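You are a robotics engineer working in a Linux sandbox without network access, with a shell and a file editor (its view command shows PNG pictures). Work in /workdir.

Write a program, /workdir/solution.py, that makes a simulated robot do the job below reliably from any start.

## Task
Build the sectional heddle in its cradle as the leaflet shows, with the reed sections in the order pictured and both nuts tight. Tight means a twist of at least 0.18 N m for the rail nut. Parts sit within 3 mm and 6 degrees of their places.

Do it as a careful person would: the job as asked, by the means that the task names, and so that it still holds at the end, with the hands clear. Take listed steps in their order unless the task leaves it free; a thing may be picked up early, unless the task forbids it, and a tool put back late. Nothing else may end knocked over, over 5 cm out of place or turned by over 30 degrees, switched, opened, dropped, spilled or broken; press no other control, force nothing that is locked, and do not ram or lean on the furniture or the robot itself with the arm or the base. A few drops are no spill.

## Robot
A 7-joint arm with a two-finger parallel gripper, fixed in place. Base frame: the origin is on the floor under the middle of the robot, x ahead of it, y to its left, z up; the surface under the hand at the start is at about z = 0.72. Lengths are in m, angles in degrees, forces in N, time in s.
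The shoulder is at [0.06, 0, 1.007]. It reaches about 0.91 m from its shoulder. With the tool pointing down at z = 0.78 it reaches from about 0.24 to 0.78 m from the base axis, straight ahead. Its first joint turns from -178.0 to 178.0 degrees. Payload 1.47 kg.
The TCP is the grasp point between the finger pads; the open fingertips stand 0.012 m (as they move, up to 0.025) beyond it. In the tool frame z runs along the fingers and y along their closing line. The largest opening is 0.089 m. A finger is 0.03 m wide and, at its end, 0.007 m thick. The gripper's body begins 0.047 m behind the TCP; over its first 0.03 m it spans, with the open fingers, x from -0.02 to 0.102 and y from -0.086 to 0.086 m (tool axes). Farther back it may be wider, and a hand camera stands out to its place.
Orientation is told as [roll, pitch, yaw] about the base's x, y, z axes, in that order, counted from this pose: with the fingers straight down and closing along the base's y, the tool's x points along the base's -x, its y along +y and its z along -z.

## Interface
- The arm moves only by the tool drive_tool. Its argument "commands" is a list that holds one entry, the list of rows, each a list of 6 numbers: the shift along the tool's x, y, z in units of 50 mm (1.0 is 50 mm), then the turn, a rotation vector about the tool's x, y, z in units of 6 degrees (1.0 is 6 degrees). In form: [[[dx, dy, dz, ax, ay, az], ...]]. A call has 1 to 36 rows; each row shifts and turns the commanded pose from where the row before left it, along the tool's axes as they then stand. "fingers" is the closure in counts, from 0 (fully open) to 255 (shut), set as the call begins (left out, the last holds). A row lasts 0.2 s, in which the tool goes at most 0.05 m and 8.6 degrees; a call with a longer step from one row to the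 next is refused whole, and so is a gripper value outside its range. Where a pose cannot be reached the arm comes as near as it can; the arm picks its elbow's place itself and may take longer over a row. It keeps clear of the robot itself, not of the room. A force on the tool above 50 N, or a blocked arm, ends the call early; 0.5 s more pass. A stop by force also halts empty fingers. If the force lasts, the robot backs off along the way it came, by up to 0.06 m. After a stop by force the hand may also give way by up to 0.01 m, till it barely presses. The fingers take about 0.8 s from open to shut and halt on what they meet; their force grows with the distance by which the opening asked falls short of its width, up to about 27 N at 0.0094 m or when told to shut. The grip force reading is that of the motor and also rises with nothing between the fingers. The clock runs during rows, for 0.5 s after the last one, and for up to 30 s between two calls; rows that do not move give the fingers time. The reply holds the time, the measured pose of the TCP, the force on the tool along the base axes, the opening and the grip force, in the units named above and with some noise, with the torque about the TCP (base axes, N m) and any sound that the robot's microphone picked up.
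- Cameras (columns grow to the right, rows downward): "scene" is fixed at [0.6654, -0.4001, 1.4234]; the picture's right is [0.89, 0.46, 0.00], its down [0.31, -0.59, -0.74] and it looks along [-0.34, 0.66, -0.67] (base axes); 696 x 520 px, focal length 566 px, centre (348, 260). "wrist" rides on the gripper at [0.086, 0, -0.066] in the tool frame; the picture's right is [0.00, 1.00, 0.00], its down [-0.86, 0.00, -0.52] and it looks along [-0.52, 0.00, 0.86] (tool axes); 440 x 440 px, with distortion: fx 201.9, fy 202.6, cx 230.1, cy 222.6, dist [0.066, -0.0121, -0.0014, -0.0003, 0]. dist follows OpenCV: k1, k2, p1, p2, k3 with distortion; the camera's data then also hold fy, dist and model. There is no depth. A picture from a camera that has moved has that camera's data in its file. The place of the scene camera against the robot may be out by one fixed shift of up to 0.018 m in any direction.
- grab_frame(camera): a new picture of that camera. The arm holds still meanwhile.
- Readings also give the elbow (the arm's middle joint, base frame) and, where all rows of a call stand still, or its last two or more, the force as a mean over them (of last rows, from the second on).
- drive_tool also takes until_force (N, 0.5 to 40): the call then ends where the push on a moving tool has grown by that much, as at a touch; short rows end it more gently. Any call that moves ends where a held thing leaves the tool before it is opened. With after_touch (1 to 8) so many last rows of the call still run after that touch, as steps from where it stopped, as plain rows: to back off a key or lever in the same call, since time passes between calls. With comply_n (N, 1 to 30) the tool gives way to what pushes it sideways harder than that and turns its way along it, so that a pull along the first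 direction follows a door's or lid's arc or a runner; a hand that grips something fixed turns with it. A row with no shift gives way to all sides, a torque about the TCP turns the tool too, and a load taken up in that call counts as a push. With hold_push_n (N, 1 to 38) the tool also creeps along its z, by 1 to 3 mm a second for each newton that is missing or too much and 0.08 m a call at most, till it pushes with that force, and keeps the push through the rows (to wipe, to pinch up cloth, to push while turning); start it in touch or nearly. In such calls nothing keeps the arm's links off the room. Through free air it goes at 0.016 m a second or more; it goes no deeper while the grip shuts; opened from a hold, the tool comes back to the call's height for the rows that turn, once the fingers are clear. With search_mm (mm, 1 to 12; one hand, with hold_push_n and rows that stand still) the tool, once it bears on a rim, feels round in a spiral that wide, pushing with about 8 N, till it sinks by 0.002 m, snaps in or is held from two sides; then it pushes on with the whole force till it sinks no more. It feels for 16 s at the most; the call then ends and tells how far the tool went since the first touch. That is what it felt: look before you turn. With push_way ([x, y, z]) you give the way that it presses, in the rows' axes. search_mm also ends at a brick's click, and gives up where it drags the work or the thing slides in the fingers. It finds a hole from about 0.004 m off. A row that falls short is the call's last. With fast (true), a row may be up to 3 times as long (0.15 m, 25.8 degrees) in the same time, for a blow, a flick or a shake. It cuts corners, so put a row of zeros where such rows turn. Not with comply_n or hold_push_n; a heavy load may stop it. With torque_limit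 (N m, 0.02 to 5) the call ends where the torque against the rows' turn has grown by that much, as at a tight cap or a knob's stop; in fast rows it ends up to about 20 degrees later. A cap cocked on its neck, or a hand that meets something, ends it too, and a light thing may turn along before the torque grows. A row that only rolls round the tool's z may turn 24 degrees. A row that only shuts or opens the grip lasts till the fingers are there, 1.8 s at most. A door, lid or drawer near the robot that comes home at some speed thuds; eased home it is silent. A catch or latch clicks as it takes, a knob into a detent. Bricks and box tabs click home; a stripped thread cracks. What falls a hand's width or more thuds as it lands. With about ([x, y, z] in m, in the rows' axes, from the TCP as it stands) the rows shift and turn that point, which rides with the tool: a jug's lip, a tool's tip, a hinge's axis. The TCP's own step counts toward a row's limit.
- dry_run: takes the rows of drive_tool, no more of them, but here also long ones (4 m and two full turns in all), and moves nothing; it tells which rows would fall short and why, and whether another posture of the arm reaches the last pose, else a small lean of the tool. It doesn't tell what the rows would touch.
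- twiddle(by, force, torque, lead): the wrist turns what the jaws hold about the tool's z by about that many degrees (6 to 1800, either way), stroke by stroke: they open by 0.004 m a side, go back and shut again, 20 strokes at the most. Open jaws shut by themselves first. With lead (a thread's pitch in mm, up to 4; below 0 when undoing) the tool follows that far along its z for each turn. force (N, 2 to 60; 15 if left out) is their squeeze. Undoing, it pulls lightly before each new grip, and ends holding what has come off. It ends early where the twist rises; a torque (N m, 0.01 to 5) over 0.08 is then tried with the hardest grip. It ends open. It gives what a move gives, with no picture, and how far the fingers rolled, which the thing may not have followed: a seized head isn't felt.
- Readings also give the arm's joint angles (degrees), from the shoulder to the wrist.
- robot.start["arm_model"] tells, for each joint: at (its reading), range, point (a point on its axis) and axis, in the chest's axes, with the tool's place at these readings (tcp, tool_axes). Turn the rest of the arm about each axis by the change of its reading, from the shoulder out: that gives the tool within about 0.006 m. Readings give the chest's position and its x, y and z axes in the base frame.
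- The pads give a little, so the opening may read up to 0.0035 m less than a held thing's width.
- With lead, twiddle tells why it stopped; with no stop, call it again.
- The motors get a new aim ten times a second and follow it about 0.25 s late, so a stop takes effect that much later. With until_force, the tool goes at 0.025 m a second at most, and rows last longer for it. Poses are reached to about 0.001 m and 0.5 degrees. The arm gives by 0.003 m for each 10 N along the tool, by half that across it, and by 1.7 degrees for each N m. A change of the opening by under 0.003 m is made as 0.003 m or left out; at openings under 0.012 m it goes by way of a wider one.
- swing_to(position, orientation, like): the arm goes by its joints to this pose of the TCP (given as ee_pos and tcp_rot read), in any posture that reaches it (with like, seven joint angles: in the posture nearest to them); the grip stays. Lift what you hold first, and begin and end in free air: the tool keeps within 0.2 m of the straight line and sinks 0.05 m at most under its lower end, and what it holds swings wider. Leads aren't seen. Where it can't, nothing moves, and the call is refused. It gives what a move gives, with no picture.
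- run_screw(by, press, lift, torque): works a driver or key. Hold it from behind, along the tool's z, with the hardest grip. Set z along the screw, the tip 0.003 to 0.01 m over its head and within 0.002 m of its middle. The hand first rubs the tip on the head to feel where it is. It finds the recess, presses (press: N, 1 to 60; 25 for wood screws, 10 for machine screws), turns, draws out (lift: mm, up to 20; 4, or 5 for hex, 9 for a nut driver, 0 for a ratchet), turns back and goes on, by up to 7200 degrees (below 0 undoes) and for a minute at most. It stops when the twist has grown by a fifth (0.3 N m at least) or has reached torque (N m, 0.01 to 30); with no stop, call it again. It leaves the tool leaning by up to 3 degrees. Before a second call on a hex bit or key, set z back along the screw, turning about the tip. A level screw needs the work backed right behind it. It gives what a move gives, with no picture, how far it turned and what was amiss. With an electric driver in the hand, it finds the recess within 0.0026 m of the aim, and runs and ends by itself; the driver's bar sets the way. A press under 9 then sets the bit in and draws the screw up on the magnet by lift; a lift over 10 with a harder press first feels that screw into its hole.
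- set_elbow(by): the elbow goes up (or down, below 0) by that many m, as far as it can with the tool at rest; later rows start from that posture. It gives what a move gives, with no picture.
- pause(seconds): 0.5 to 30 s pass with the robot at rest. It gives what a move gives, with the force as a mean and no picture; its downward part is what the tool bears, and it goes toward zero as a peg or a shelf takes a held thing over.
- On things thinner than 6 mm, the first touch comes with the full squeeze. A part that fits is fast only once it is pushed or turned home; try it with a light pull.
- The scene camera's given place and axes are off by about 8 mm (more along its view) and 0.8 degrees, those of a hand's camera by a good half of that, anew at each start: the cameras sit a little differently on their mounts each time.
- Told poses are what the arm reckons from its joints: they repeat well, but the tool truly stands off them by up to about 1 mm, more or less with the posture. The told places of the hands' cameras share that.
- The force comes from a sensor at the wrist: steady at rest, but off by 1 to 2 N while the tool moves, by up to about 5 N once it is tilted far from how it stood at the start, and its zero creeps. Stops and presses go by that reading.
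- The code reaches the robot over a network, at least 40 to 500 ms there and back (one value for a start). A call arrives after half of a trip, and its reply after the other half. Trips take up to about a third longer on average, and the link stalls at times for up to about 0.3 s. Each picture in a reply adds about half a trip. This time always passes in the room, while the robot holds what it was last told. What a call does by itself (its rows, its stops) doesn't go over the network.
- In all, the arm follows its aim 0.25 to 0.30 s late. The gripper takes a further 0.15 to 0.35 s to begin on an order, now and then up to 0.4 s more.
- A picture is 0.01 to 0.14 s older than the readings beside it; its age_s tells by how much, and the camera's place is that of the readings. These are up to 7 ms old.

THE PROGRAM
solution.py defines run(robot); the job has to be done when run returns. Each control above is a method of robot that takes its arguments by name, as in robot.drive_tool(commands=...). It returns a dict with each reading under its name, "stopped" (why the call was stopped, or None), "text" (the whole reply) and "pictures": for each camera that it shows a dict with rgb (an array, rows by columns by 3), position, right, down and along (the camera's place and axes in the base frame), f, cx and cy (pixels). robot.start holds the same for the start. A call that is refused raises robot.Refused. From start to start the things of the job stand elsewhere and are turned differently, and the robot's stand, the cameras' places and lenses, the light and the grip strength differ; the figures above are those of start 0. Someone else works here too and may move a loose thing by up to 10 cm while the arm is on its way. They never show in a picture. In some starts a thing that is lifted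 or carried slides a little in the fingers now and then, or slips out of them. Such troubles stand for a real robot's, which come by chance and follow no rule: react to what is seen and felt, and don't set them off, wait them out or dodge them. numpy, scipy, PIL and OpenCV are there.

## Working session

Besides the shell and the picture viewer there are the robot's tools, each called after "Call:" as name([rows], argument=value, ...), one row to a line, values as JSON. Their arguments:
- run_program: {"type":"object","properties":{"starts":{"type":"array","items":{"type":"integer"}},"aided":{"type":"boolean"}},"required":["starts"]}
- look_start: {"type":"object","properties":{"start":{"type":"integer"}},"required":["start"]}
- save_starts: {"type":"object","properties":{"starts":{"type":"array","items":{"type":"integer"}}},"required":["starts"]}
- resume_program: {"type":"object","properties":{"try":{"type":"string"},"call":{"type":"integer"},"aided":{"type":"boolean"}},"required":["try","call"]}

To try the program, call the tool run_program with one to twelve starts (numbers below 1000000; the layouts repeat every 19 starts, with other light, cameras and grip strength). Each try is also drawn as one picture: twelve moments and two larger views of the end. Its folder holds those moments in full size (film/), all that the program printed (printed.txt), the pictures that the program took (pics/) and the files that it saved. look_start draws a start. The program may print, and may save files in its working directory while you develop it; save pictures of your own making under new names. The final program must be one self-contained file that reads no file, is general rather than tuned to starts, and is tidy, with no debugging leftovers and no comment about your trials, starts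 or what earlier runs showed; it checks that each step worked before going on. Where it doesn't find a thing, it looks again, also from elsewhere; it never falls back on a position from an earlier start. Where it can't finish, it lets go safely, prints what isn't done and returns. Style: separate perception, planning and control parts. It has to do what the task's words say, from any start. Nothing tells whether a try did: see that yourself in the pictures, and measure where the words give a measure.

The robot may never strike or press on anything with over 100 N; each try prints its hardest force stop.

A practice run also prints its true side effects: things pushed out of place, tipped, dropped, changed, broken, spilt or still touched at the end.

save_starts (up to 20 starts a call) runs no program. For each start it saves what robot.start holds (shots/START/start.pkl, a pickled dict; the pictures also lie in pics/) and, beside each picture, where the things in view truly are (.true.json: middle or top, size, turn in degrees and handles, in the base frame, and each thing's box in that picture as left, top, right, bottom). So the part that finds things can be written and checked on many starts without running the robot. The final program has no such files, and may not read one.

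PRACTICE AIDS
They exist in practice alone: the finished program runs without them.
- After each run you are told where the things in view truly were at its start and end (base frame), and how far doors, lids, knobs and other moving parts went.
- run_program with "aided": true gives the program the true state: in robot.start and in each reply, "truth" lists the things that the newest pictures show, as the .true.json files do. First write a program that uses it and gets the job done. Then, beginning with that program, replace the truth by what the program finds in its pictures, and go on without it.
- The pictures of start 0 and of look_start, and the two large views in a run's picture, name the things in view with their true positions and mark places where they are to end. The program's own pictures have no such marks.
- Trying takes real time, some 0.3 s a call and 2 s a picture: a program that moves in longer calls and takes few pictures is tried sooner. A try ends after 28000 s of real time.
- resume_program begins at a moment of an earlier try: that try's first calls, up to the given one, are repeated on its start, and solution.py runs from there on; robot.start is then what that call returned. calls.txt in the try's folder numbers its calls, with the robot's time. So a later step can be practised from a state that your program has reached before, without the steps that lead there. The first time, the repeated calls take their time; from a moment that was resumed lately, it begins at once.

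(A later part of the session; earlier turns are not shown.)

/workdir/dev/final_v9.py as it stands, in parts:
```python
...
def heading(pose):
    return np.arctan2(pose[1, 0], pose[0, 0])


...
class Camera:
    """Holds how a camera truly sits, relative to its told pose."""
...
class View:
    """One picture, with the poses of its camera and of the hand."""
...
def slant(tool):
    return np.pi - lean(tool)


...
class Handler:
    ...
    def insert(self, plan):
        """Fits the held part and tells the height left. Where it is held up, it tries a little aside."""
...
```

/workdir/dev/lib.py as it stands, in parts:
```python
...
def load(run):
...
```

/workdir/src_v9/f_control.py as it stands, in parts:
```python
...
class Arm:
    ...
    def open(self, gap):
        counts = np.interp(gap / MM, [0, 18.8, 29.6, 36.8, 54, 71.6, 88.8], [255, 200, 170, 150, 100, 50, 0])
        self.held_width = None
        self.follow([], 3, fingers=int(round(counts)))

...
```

```bash
cd /workdir && md5sum solution.py dev/final_v9.py && ls runs/044_start130 && ls runs/044_start130/film | head -20 && ls runs/044_start130/pics | wc -l && head -5 runs/044_start130/calls.txt | cut -c1-250 && cat dev/t_pics.py dev/pack.py
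```

```text
148233f8ac164dcd3e537ae0871ab743  solution.py
148233f8ac164dcd3e537ae0871ab743  dev/final_v9.py
calls.txt
film
film.png
pics
printed.txt
solution.py
00_0s.png
01_40s.png
02_108s.png
03_156s.png
04_241s.png
05_392s.png
06_634s.png
07_876s.png
08_1191s.png
09_1406s.png
10_1651s.png
11_1845s.png
624
1 3.9 s drive_tool
2 6.4 s swing_to
3 7.5 s drive_tool
4 11.0 s drive_tool
5 11.1 s grab_frame
import pickle,sys,numpy as np,cv2
L=pickle.load(open(f'/workdir/runs/{sys.argv[1]}/log.pkl','rb'))
ims=[]
for i in range(int(sys.argv[2]),int(sys.argv[3])+1):
    n,k,r=L[i]
    if n=='grab_frame' and 'wrist' in r['pictures']:
        im=np.array(r['pictures']['wrist']['rgb'],np.uint8)[...,::-1].copy();cv2.putText(im,str(i),(5,20),0,.7,(0,0,255),2);ims.append(im)
ims=ims[::1+(len(ims)-1)//8]
while len(ims)>4 and len(ims)%4: ims.append(ims[0]*0)
cv2.imwrite('/workdir/v/v.png',np.vstack([np.hstack(ims[k:k+4]) for k in range(0,len(ims),4)]))
import pickle,glob,os
for f in glob.glob('/workdir/runs/*/log.stream'):
    L=[];h=open(f,'rb')
    try:
        while 1: L.append(pickle.load(h))
    except Exception: pass
    pickle.dump(L,open(f[:-6]+'pkl','wb'));os.remove(f)
```

View /workdir/runs/044_start130/film.png

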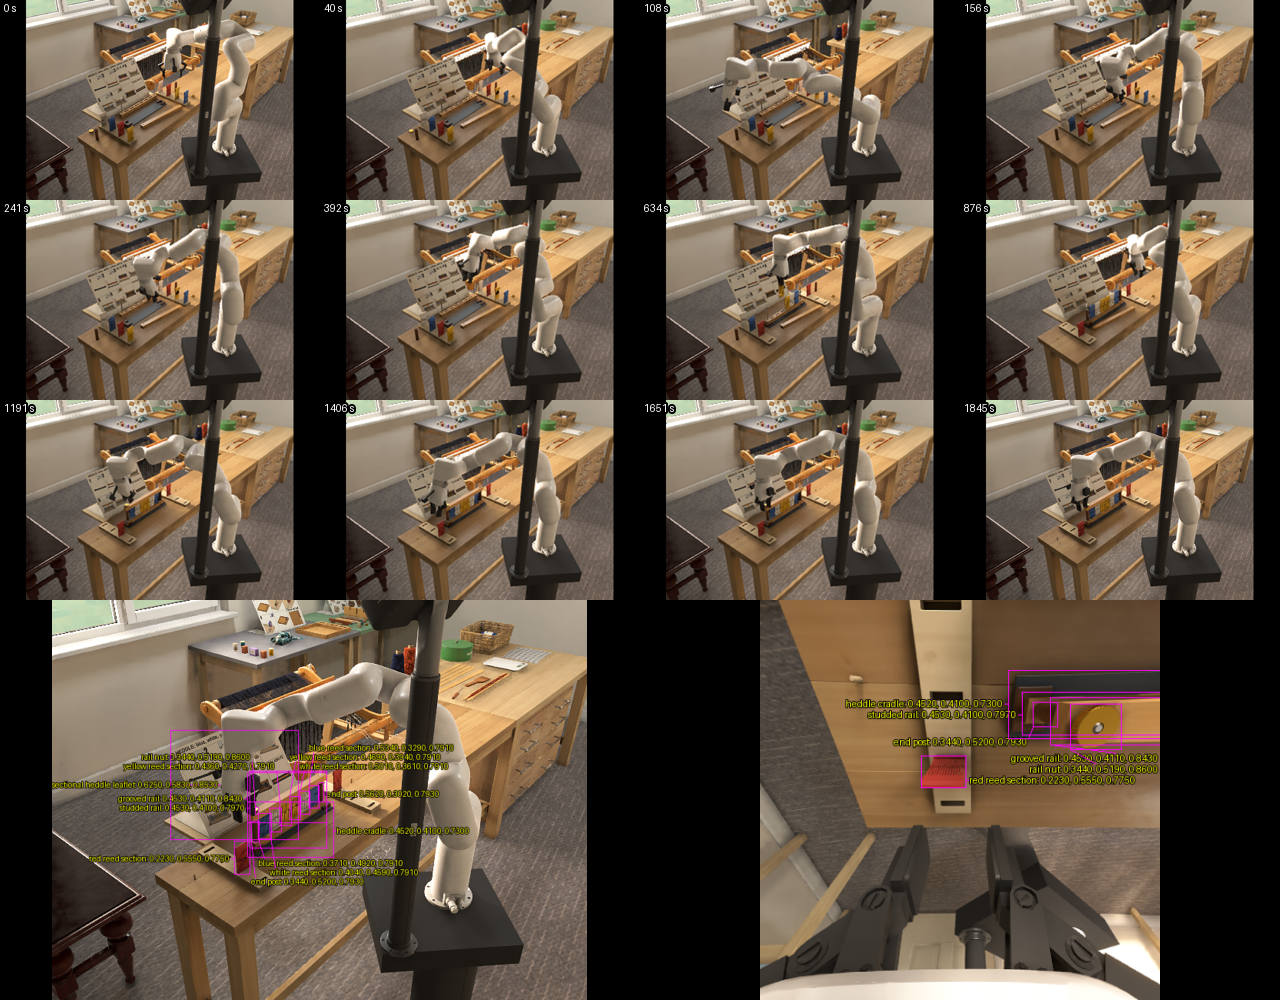

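View /workdir/runs/044_start131/film.png

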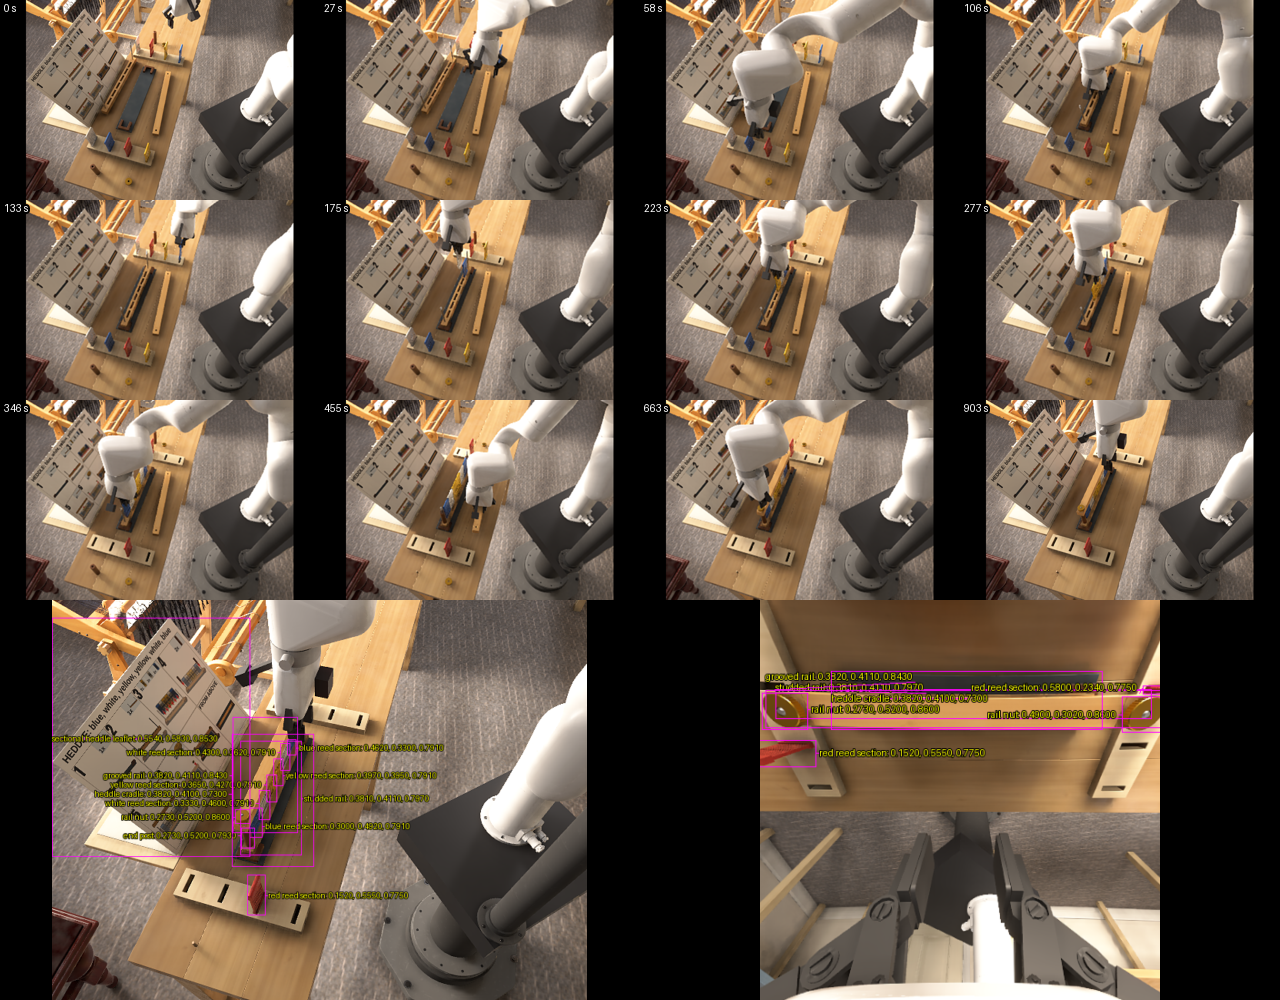

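```bash
cd /workdir && ls runs/044_start131/pics | tail -8; ls runs/044_start130/pics | head -6; cat runs/044_start130/printed.txt | head -5; sed -n 40,110p runs/044_start130/calls.txt | tr '\n' ';'
python3 - <<'EOF'
import glob,cv2,numpy as np
rows=[]
for s in (126,127,128,129,131,132,133,134,135):
    f=sorted(glob.glob(f'/workdir/runs/044_start{s}/pics/*wrist.png'))[-3:-1]
    ims=[cv2.imread(x)[:300] for x in f]
    for im in ims: cv2.putText(im,str(s),(5,22),0,.7,(0,0,255),2)
    rows.append(np.hstack(ims))
rows.append(rows[0]*0)
cv2.imwrite('/workdir/v/ends044.png',np.vstack([np.hstack(rows[k:k+2]) for k in range(0,10,2)]))
EOF
```

```text
432_wrist.json
432_wrist.png
434_wrist.json
434_wrist.png
437_wrist.json
437_wrist.png
439_wrist.json
439_wrist.png
000_scene.json
000_scene.png
000_wrist.json
000_wrist.png
006_wrist.json
006_wrist.png
Setback: the part is not in the fingers.
Setback: not found: nut.
Setback: not found: nut.
Setback: not found: nut.
Setback: the fingers met something on the way to the grooved rail.
40 113.5 s swing_to;41 114.6 s drive_tool;42 118.1 s drive_tool;43 118.2 s grab_frame;44 121.7 s drive_tool;45 121.8 s grab_frame;46 125.5 s drive_tool;47 125.6 s grab_frame;48 128.9 s drive_tool;49 129.0 s grab_frame;50 132.5 s drive_tool;51 132.6 s grab_frame;52 136.4 s drive_tool;53 136.4 s grab_frame;54 141.4 s drive_tool;55 141.5 s grab_frame;56 146.8 s drive_tool;57 147.9 s set_elbow;58 148.0 s grab_frame;59 151.6 s drive_tool;60 151.7 s grab_frame;61 155.6 s drive_tool;62 155.7 s grab_frame;63 159.6 s drive_tool;64 159.7 s grab_frame;65 164.7 s drive_tool;66 164.8 s grab_frame;67 192.0 s drive_tool;68 192.9 s drive_tool;69 196.1 s drive_tool;70 198.6 s swing_to;71 199.7 s drive_tool;72 203.2 s drive_tool;73 203.2 s grab_frame;74 206.8 s drive_tool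;75 206.9 s grab_frame;76 210.6 s drive_tool;77 210.7 s grab_frame;78 214.0 s drive_tool;79 214.1 s grab_frame;80 217.7 s drive_tool;81 217.7 s grab_frame;82 221.5 s drive_tool;83 221.6 s grab_frame;84 226.5 s drive_tool;85 226.6 s grab_frame;86 232.0 s drive_tool;87 233.1 s set_elbow;88 233.1 s grab_frame;89 236.7 s drive_tool;90 236.8 s grab_frame;91 240.7 s drive_tool;92 240.8 s grab_frame;93 244.7 s drive_tool;94 244.8 s grab_frame;95 249.8 s drive_tool;96 249.8 s grab_frame;97 281.1 s drive_tool;98 282.0 s drive_tool;99 285.2 s drive_tool;100 287.9 s swing_to;101 288.9 s drive_tool;102 292.4 s drive_tool;103 292.5 s grab_frame;104 296.1 s drive_tool;105 296.1 s grab_frame;106 299.7 s drive_tool;107 299.8 s grab_frame;108 303.1 s drive_tool;109 303.2 s grab_frame;110 306.7 s drive_tool;
```

View /workdir/v/ends044.png

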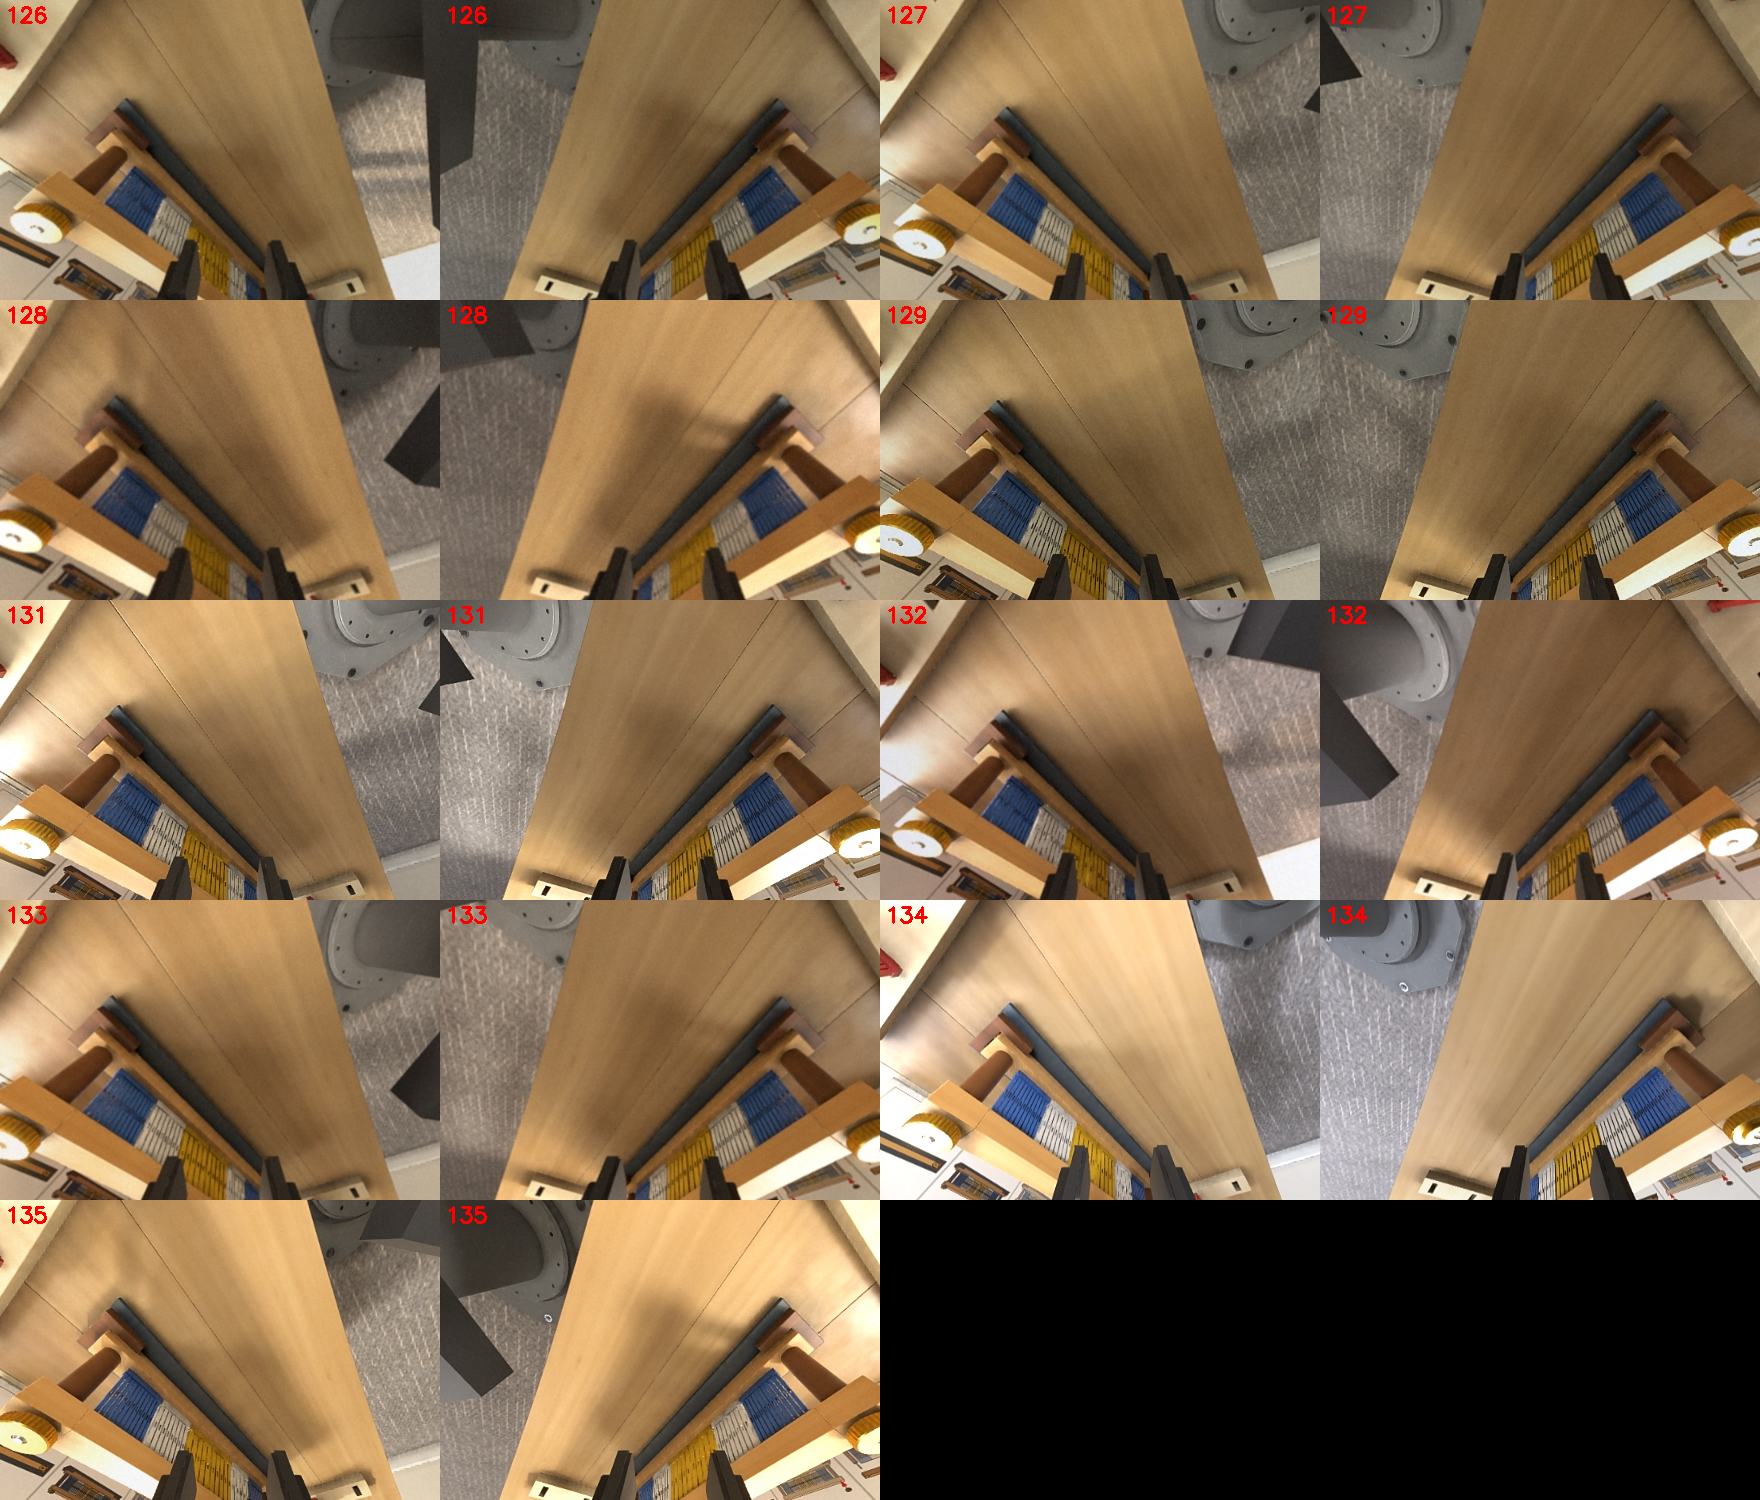

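```bash
cd /workdir && sed -n 24,41p runs/044_start130/calls.txt | tr '\n' ';'; echo; ls runs/044_start130/pics | grep png | sed -n 12,24p | tr '\n' ' '
python3 - <<'EOF'
import glob,cv2,numpy as np,re,os,json
def swings(s):
    L=[l.split() for l in open(f'/workdir/runs/044_start{s}/calls.txt')]
    return [(int(l[0]),float(l[1])) for l in L if l[-1]=='swing_to']
def sheet(s,upto,n):
    fs=sorted(glob.glob(f'/workdir/runs/044_start{s}/pics/*wrist.png'))
    L=[l.split() for l in open(f'/workdir/runs/044_start{s}/calls.txt')]
    grabs=[int(l[0]) for l in L if l[-1]=='grab_frame']
    fs=fs[1:]
    assert len(fs)==len(grabs),(len(fs),len(grabs))
    idx=[i for i,g in enumerate(grabs) if g<upto][-n:]
    ims=[]
    for i in idx:
        im=cv2.imread(fs[i]); cv2.putText(im,f'{s} call {grabs[i]}',(5,22),0,.7,(0,0,255),2); ims.append(im)
    return ims
for s in (126,127,130,133,134): print(s,swings(s))
ims=sheet(130,40,4)
cv2.imwrite('/workdir/v/lost130.png',np.hstack(ims))
EOF
```

```text
24 48.7 s grab_frame;25 52.6 s drive_tool;26 52.7 s grab_frame;27 57.6 s drive_tool;28 57.7 s grab_frame;29 89.8 s drive_tool;30 93.5 s drive_tool;31 93.6 s grab_frame;32 95.3 s drive_tool;33 98.2 s drive_tool;34 100.4 s drive_tool;35 100.5 s grab_frame;36 102.9 s drive_tool;37 104.7 s drive_tool;38 107.8 s drive_tool;39 111.6 s drive_tool;40 113.5 s swing_to;41 114.6 s drive_tool;
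031_wrist.png 033_wrist.png 036_wrist.png 040_wrist.png 046_wrist.png 056_wrist.png 059_wrist.png 061_wrist.png 064_wrist.png 066_wrist.png 069_wrist.png 071_wrist.png 075_wrist.png 126 [(2, 5.2), (260, 449.6), (421, 900.1)]
127 [(2, 7.2), (287, 539.1)]
130 [(2, 6.4), (40, 113.5), (70, 198.6), (100, 287.9), (130, 377.0), (403, 842.8), (514, 1183.1), (544, 1272.4), (574, 1336.8), (604, 1401.2), (634, 1465.8), (664, 1530.0), (694, 1594.1), (724, 1658.1), (754, 1722.8), (784, 1787.1)]
133 [(2, 8.6), (125, 227.6), (165, 340.2), (223, 474.6)]
134 [(2, 5.6), (332, 528.8)]
```

View /workdir/v/lost130.png

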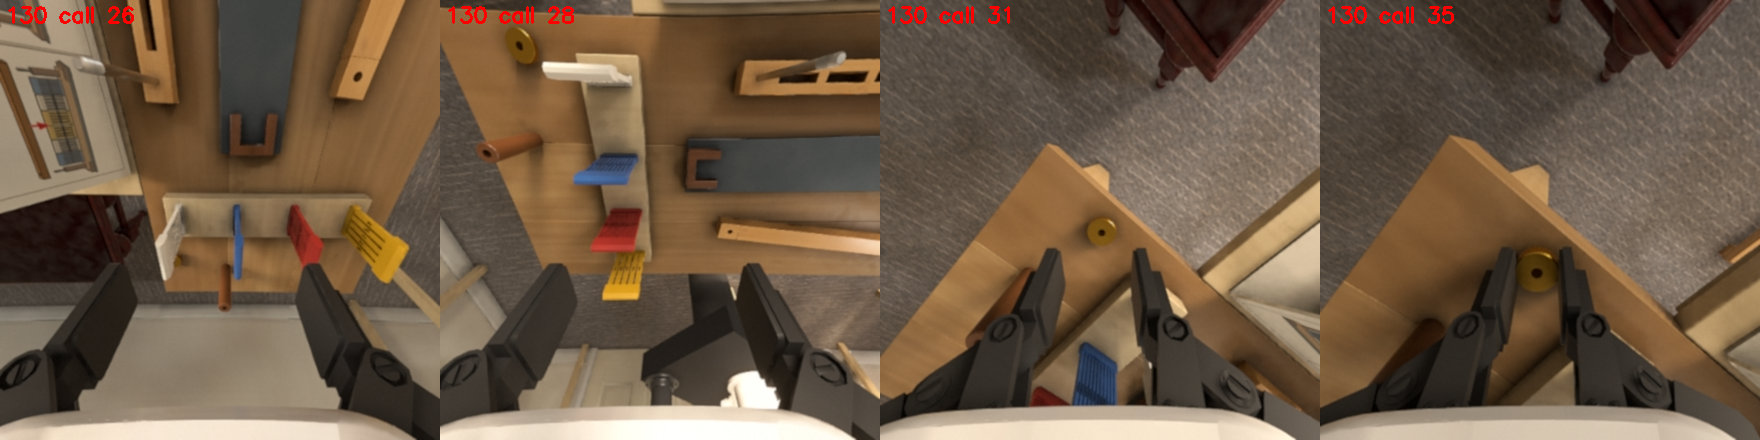

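```bash
cd /workdir && python3 - <<'EOF'
import glob,cv2,numpy as np
def sheet(s,upto,before,after):
    fs=sorted(glob.glob(f'/workdir/runs/044_start{s}/pics/*wrist.png'))[1:]
    L=[l.split() for l in open(f'/workdir/runs/044_start{s}/calls.txt')]
    grabs=[int(l[0]) for l in L if l[-1]=='grab_frame']
    idx=[i for i,g in enumerate(grabs) if g<upto][-before:]+[i for i,g in enumerate(grabs) if g>upto][:after]
    ims=[]
    for i in idx:
        im=cv2.imread(fs[i]); cv2.putText(im,f'{s} call {grabs[i]}',(5,22),0,.7,(0,0,255),2); ims.append(im)
    print(s,[' '.join(l) for l in L[upto-12:upto]])
    return np.hstack(ims)
cv2.imwrite('/workdir/v/touch044.png',np.vstack([sheet(127,287,2,0),sheet(130,403,2,0)]))
rows=[sheet(126,260,1,0),sheet(126,421,1,0),sheet(133,125,1,0),sheet(133,165,1,0),sheet(133,223,1,0),sheet(134,332,1,0)]
cv2.imwrite('/workdir/v/slips044.png',np.vstack([np.hstack(rows[:3]),np.hstack(rows[3:])]))
EOF
```

```text
127 ['276 512.7 s drive_tool', '277 516.8 s drive_tool', '278 517.1 s grab_frame', '279 519.4 s drive_tool', '280 523.0 s drive_tool', '281 523.3 s grab_frame', '282 525.2 s drive_tool', '283 527.7 s drive_tool', '284 529.0 s drive_tool', '285 532.7 s drive_tool', '286 536.5 s drive_tool', '287 539.1 s swing_to']
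130 ['392 813.0 s drive_tool', '393 820.1 s drive_tool', '394 820.2 s grab_frame', '395 822.1 s drive_tool', '396 828.8 s drive_tool', '397 828.9 s grab_frame', '398 830.7 s drive_tool', '399 832.9 s drive_tool', '400 834.1 s drive_tool', '401 837.4 s drive_tool', '402 841.0 s drive_tool', '403 842.8 s swing_to']
126 ['249 428.6 s grab_frame', '250 430.4 s drive_tool', '251 432.8 s drive_tool', '252 434.9 s drive_tool', '253 435.1 s grab_frame', '254 437.8 s drive_tool', '255 437.9 s grab_frame', '256 442.0 s drive_tool', '257 443.9 s drive_tool', '258 444.8 s drive_tool', '259 447.6 s drive_tool', '260 449.6 s swing_to']
126 ['410 877.9 s grab_frame', '411 879.7 s drive_tool', '412 882.0 s drive_tool', '413 884.0 s drive_tool', '414 884.2 s grab_frame', '415 886.9 s drive_tool', '416 887.0 s grab_frame', '417 889.1 s drive_tool', '418 891.0 s drive_tool', '419 893.5 s drive_tool', '420 897.2 s drive_tool', '421 900.1 s swing_to']
133 ['114 207.4 s grab_frame', '115 209.1 s drive_tool', '116 211.4 s drive_tool', '117 213.6 s drive_tool', '118 213.7 s grab_frame', '119 216.4 s drive_tool', '120 216.5 s grab_frame', '121 219.5 s drive_tool', '122 221.3 s drive_tool', '123 222.2 s drive_tool', '124 225.1 s drive_tool', '125 227.6 s swing_to']
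133 ['154 314.0 s drive_tool', '155 319.1 s drive_tool', '156 319.2 s grab_frame', '157 320.9 s drive_tool', '158 323.2 s drive_tool', '159 325.5 s drive_tool', '160 325.6 s grab_frame', '161 327.5 s drive_tool', '162 329.6 s drive_tool', '163 332.6 s drive_tool', '164 336.3 s drive_tool', '165 340.2 s swing_to']
133 ['212 455.2 s grab_frame', '213 456.7 s drive_tool', '214 456.8 s grab_frame', '215 458.6 s drive_tool', '216 458.6 s grab_frame', '217 460.4 s drive_tool', '218 460.5 s grab_frame', '219 462.4 s drive_tool', '220 465.0 s drive_tool', '221 465.1 s grab_frame', '222 469.4 s drive_tool', '223 474.6 s swing_to']
134 ['321 508.6 s grab_frame', '322 510.3 s drive_tool', '323 512.8 s drive_tool', '324 514.8 s drive_tool', '325 514.9 s grab_frame', '326 517.6 s drive_tool', '327 517.7 s grab_frame', '328 519.9 s drive_tool', '329 521.9 s drive_tool', '330 523.8 s drive_tool', '331 527.4 s drive_tool', '332 528.8 s swing_to']
```

View /workdir/v/touch044.png

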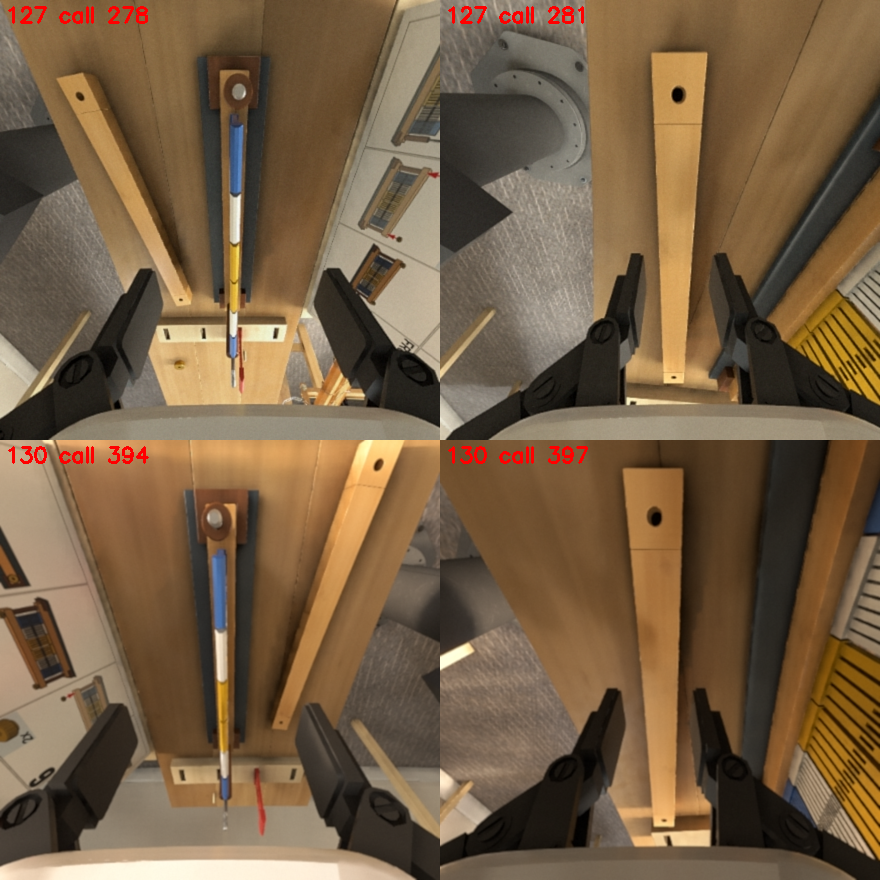

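View /workdir/v/slips044.png

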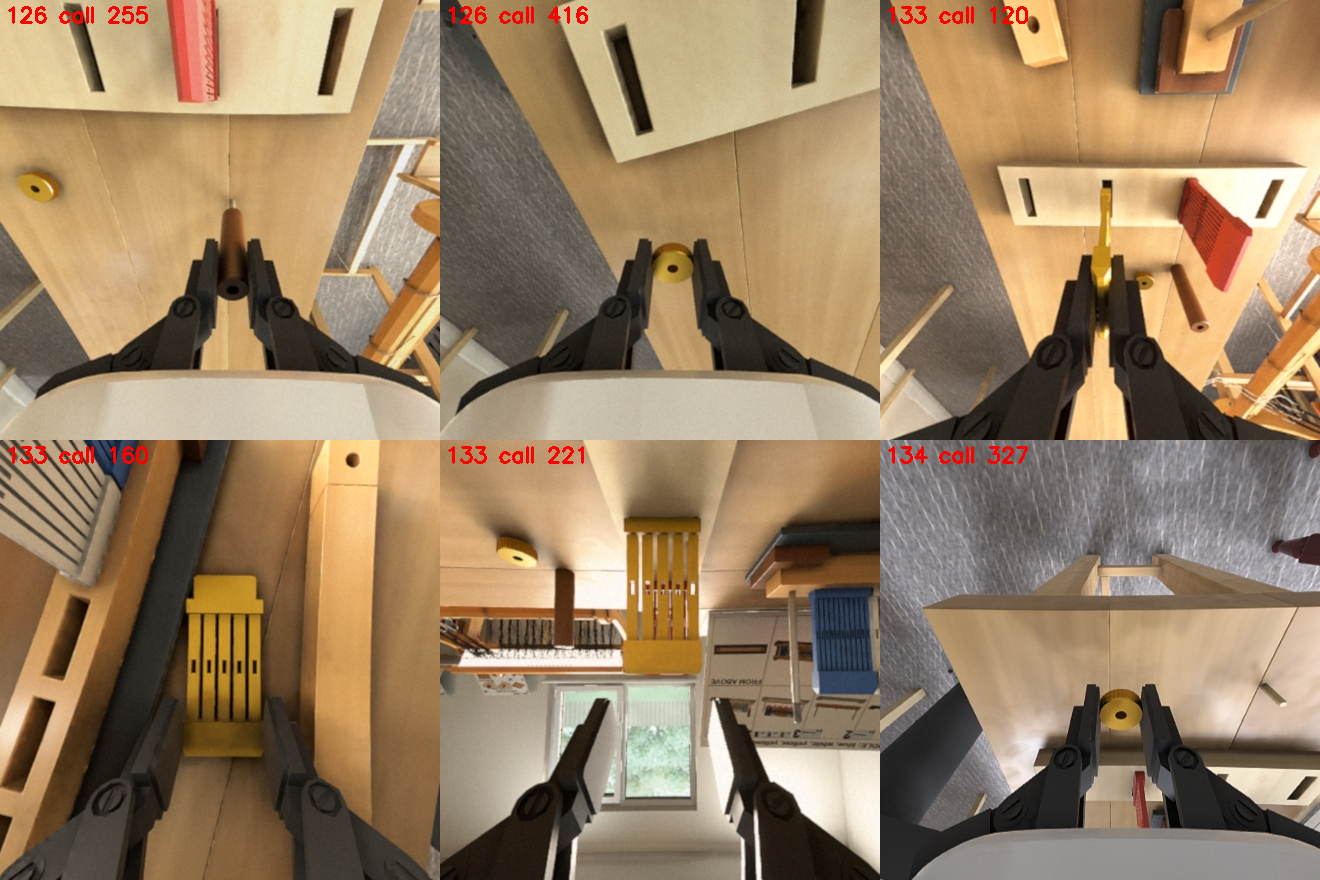

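```bash
cd /workdir && python3 - <<'EOF'
import glob,cv2,numpy as np,json,sys
sys.path.insert(0,'/workdir')
import importlib.util
sp=importlib.util.spec_from_file_location('S','/workdir/dev/final_v9.py');S=importlib.util.module_from_spec(sp);sp.loader.exec_module(S)
np.set_printoptions(precision=4,suppress=True)
out=[]
for s,a,b in ((127,276,335),(130,392,450)):
    fs=sorted(glob.glob(f'/workdir/runs/044_start{s}/pics/*wrist.png'))[1:]
    L=[l.split() for l in open(f'/workdir/runs/044_start{s}/calls.txt')]
    grabs=[int(l[0]) for l in L if l[-1]=='grab_frame']
    ims=[]
    for f,g in zip(fs,grabs):
        if a<=g<=b:
            j=json.load(open(f[:-3]+'json'))
            if g<a+4: print(j.keys())
            j['rgb']=cv2.imread(f)[...,::-1]
            try:
                v=S.View(j,S.Camera(True),0.04)
            except Exception as e:
                print('ERR',e,j.keys()); raise
            print(s,g,v.tool[:3,3],round(S.heading(v.tool)/S.DEG,1),round(S.slant(v.tool)/S.DEG,1))
            if v.tool[2,3]<0.80:
                im=cv2.imread(f); cv2.putText(im,f'{s} call {g}',(5,22),0,.7,(0,0,255),2); ims.append(im)
    out.append(np.hstack((ims+[ims[0]*0]*4)[:4]))
cv2.imwrite('/workdir/v/touch044b.png',np.vstack(out))
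EOF
```

```text
dict_keys(['position', 'right', 'down', 'along', 'f', 'cx', 'cy', 'fy', 'dist', 'model', 'age_s'])
127 278 [0.3381 0.4537 0.9115] 135.0 0.2
127 281 [0.2472 0.3595 0.7976] 145.6 0.6
127 290 [0.1199 0.5632 0.9255] 134.8 14.7
127 292 [0.2633 0.5075 0.9081] 135.2 17.7
127 294 [0.3688 0.4575 0.9503] 134.9 21.9
127 296 [0.4533 0.3731 0.9498] 135.1 22.2
127 298 [0.3403 0.2745 0.9006] 134.8 14.9
127 300 [0.5248 0.2168 0.9101] 135.0 0.4
127 302 [0.524  0.1607 0.9294] 45.1 0.1
127 305 [0.5594 0.126  0.9194] -44.8 15.4
127 307 [0.5043 0.266  0.9015] -45.1 18.2
127 309 [0.298  0.3313 0.9   ] -45.1 20.1
127 311 [0.2133 0.5289 0.9101] -45.0 0.1
127 313 [0.185 0.5   0.93 ] 45.1 0.2
127 316 [0.4257 0.3646 0.9113] -45.1 0.6
127 319 [0.361  0.2266 0.7968] -33.6 0.4
127 323 [0.3606 0.2268 0.7496] -33.1 0.1
127 325 [0.3604 0.2266 0.7792] -33.1 0.1
127 327 [0.4256 0.3654 0.9238] -44.8 0.2
127 330 [0.424  0.3664 0.8999] -45.3 0.2
127 332 [0.4244 0.3654 0.8995] -44.8 0.3
127 334 [0.4244 0.3654 0.8994] -44.8 0.3
dict_keys(['position', 'right', 'down', 'along', 'f', 'cx', 'cy', 'fy', 'dist', 'model', 'age_s'])
130 394 [0.4959 0.369  0.9116] -45.2 0.7
130 397 [0.3634 0.3525 0.7957] 127.8 0.7
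130 406 [0.1925 0.6093 0.9263] 135.0 15.3
130 408 [0.3338 0.5531 0.9034] 135.0 18.3
130 410 [0.4403 0.5044 0.9495] 135.2 22.1
130 412 [0.5248 0.4186 0.9505] 135.1 21.9
130 414 [0.4113 0.3202 0.902 ] 134.7 14.9
130 416 [0.5959 0.2636 0.9098] 135.2 0.3
130 418 [0.5958 0.2065 0.9309] 45.1 0.6
130 421 [0.631  0.1723 0.9201] -44.9 15.1
130 423 [0.5741 0.3124 0.9092] -45.1 17.9
130 425 [0.3696 0.3761 0.9016] -44.7 19.7
130 427 [0.2836 0.5735 0.9097] -44.9 0.5
130 429 [0.2558 0.5455 0.9309] 45.3 0.3
130 432 [0.4954 0.3679 0.9123] -44.9 0.3
130 435 [0.4225 0.3042 0.7984] -52.3 0.6
130 439 [0.422  0.3035 0.7503] -51.8 0.6
130 441 [0.4221 0.3031 0.7805] -51.8 0.6
130 443 [0.4961 0.3681 0.9242] -45.2 0.5
130 446 [0.4956 0.3677 0.9001] -44.7 0.4
130 448 [0.4945 0.3676 0.9008] -44.7 0.4
130 450 [0.4945 0.3676 0.9009] -44.7 0.4
```

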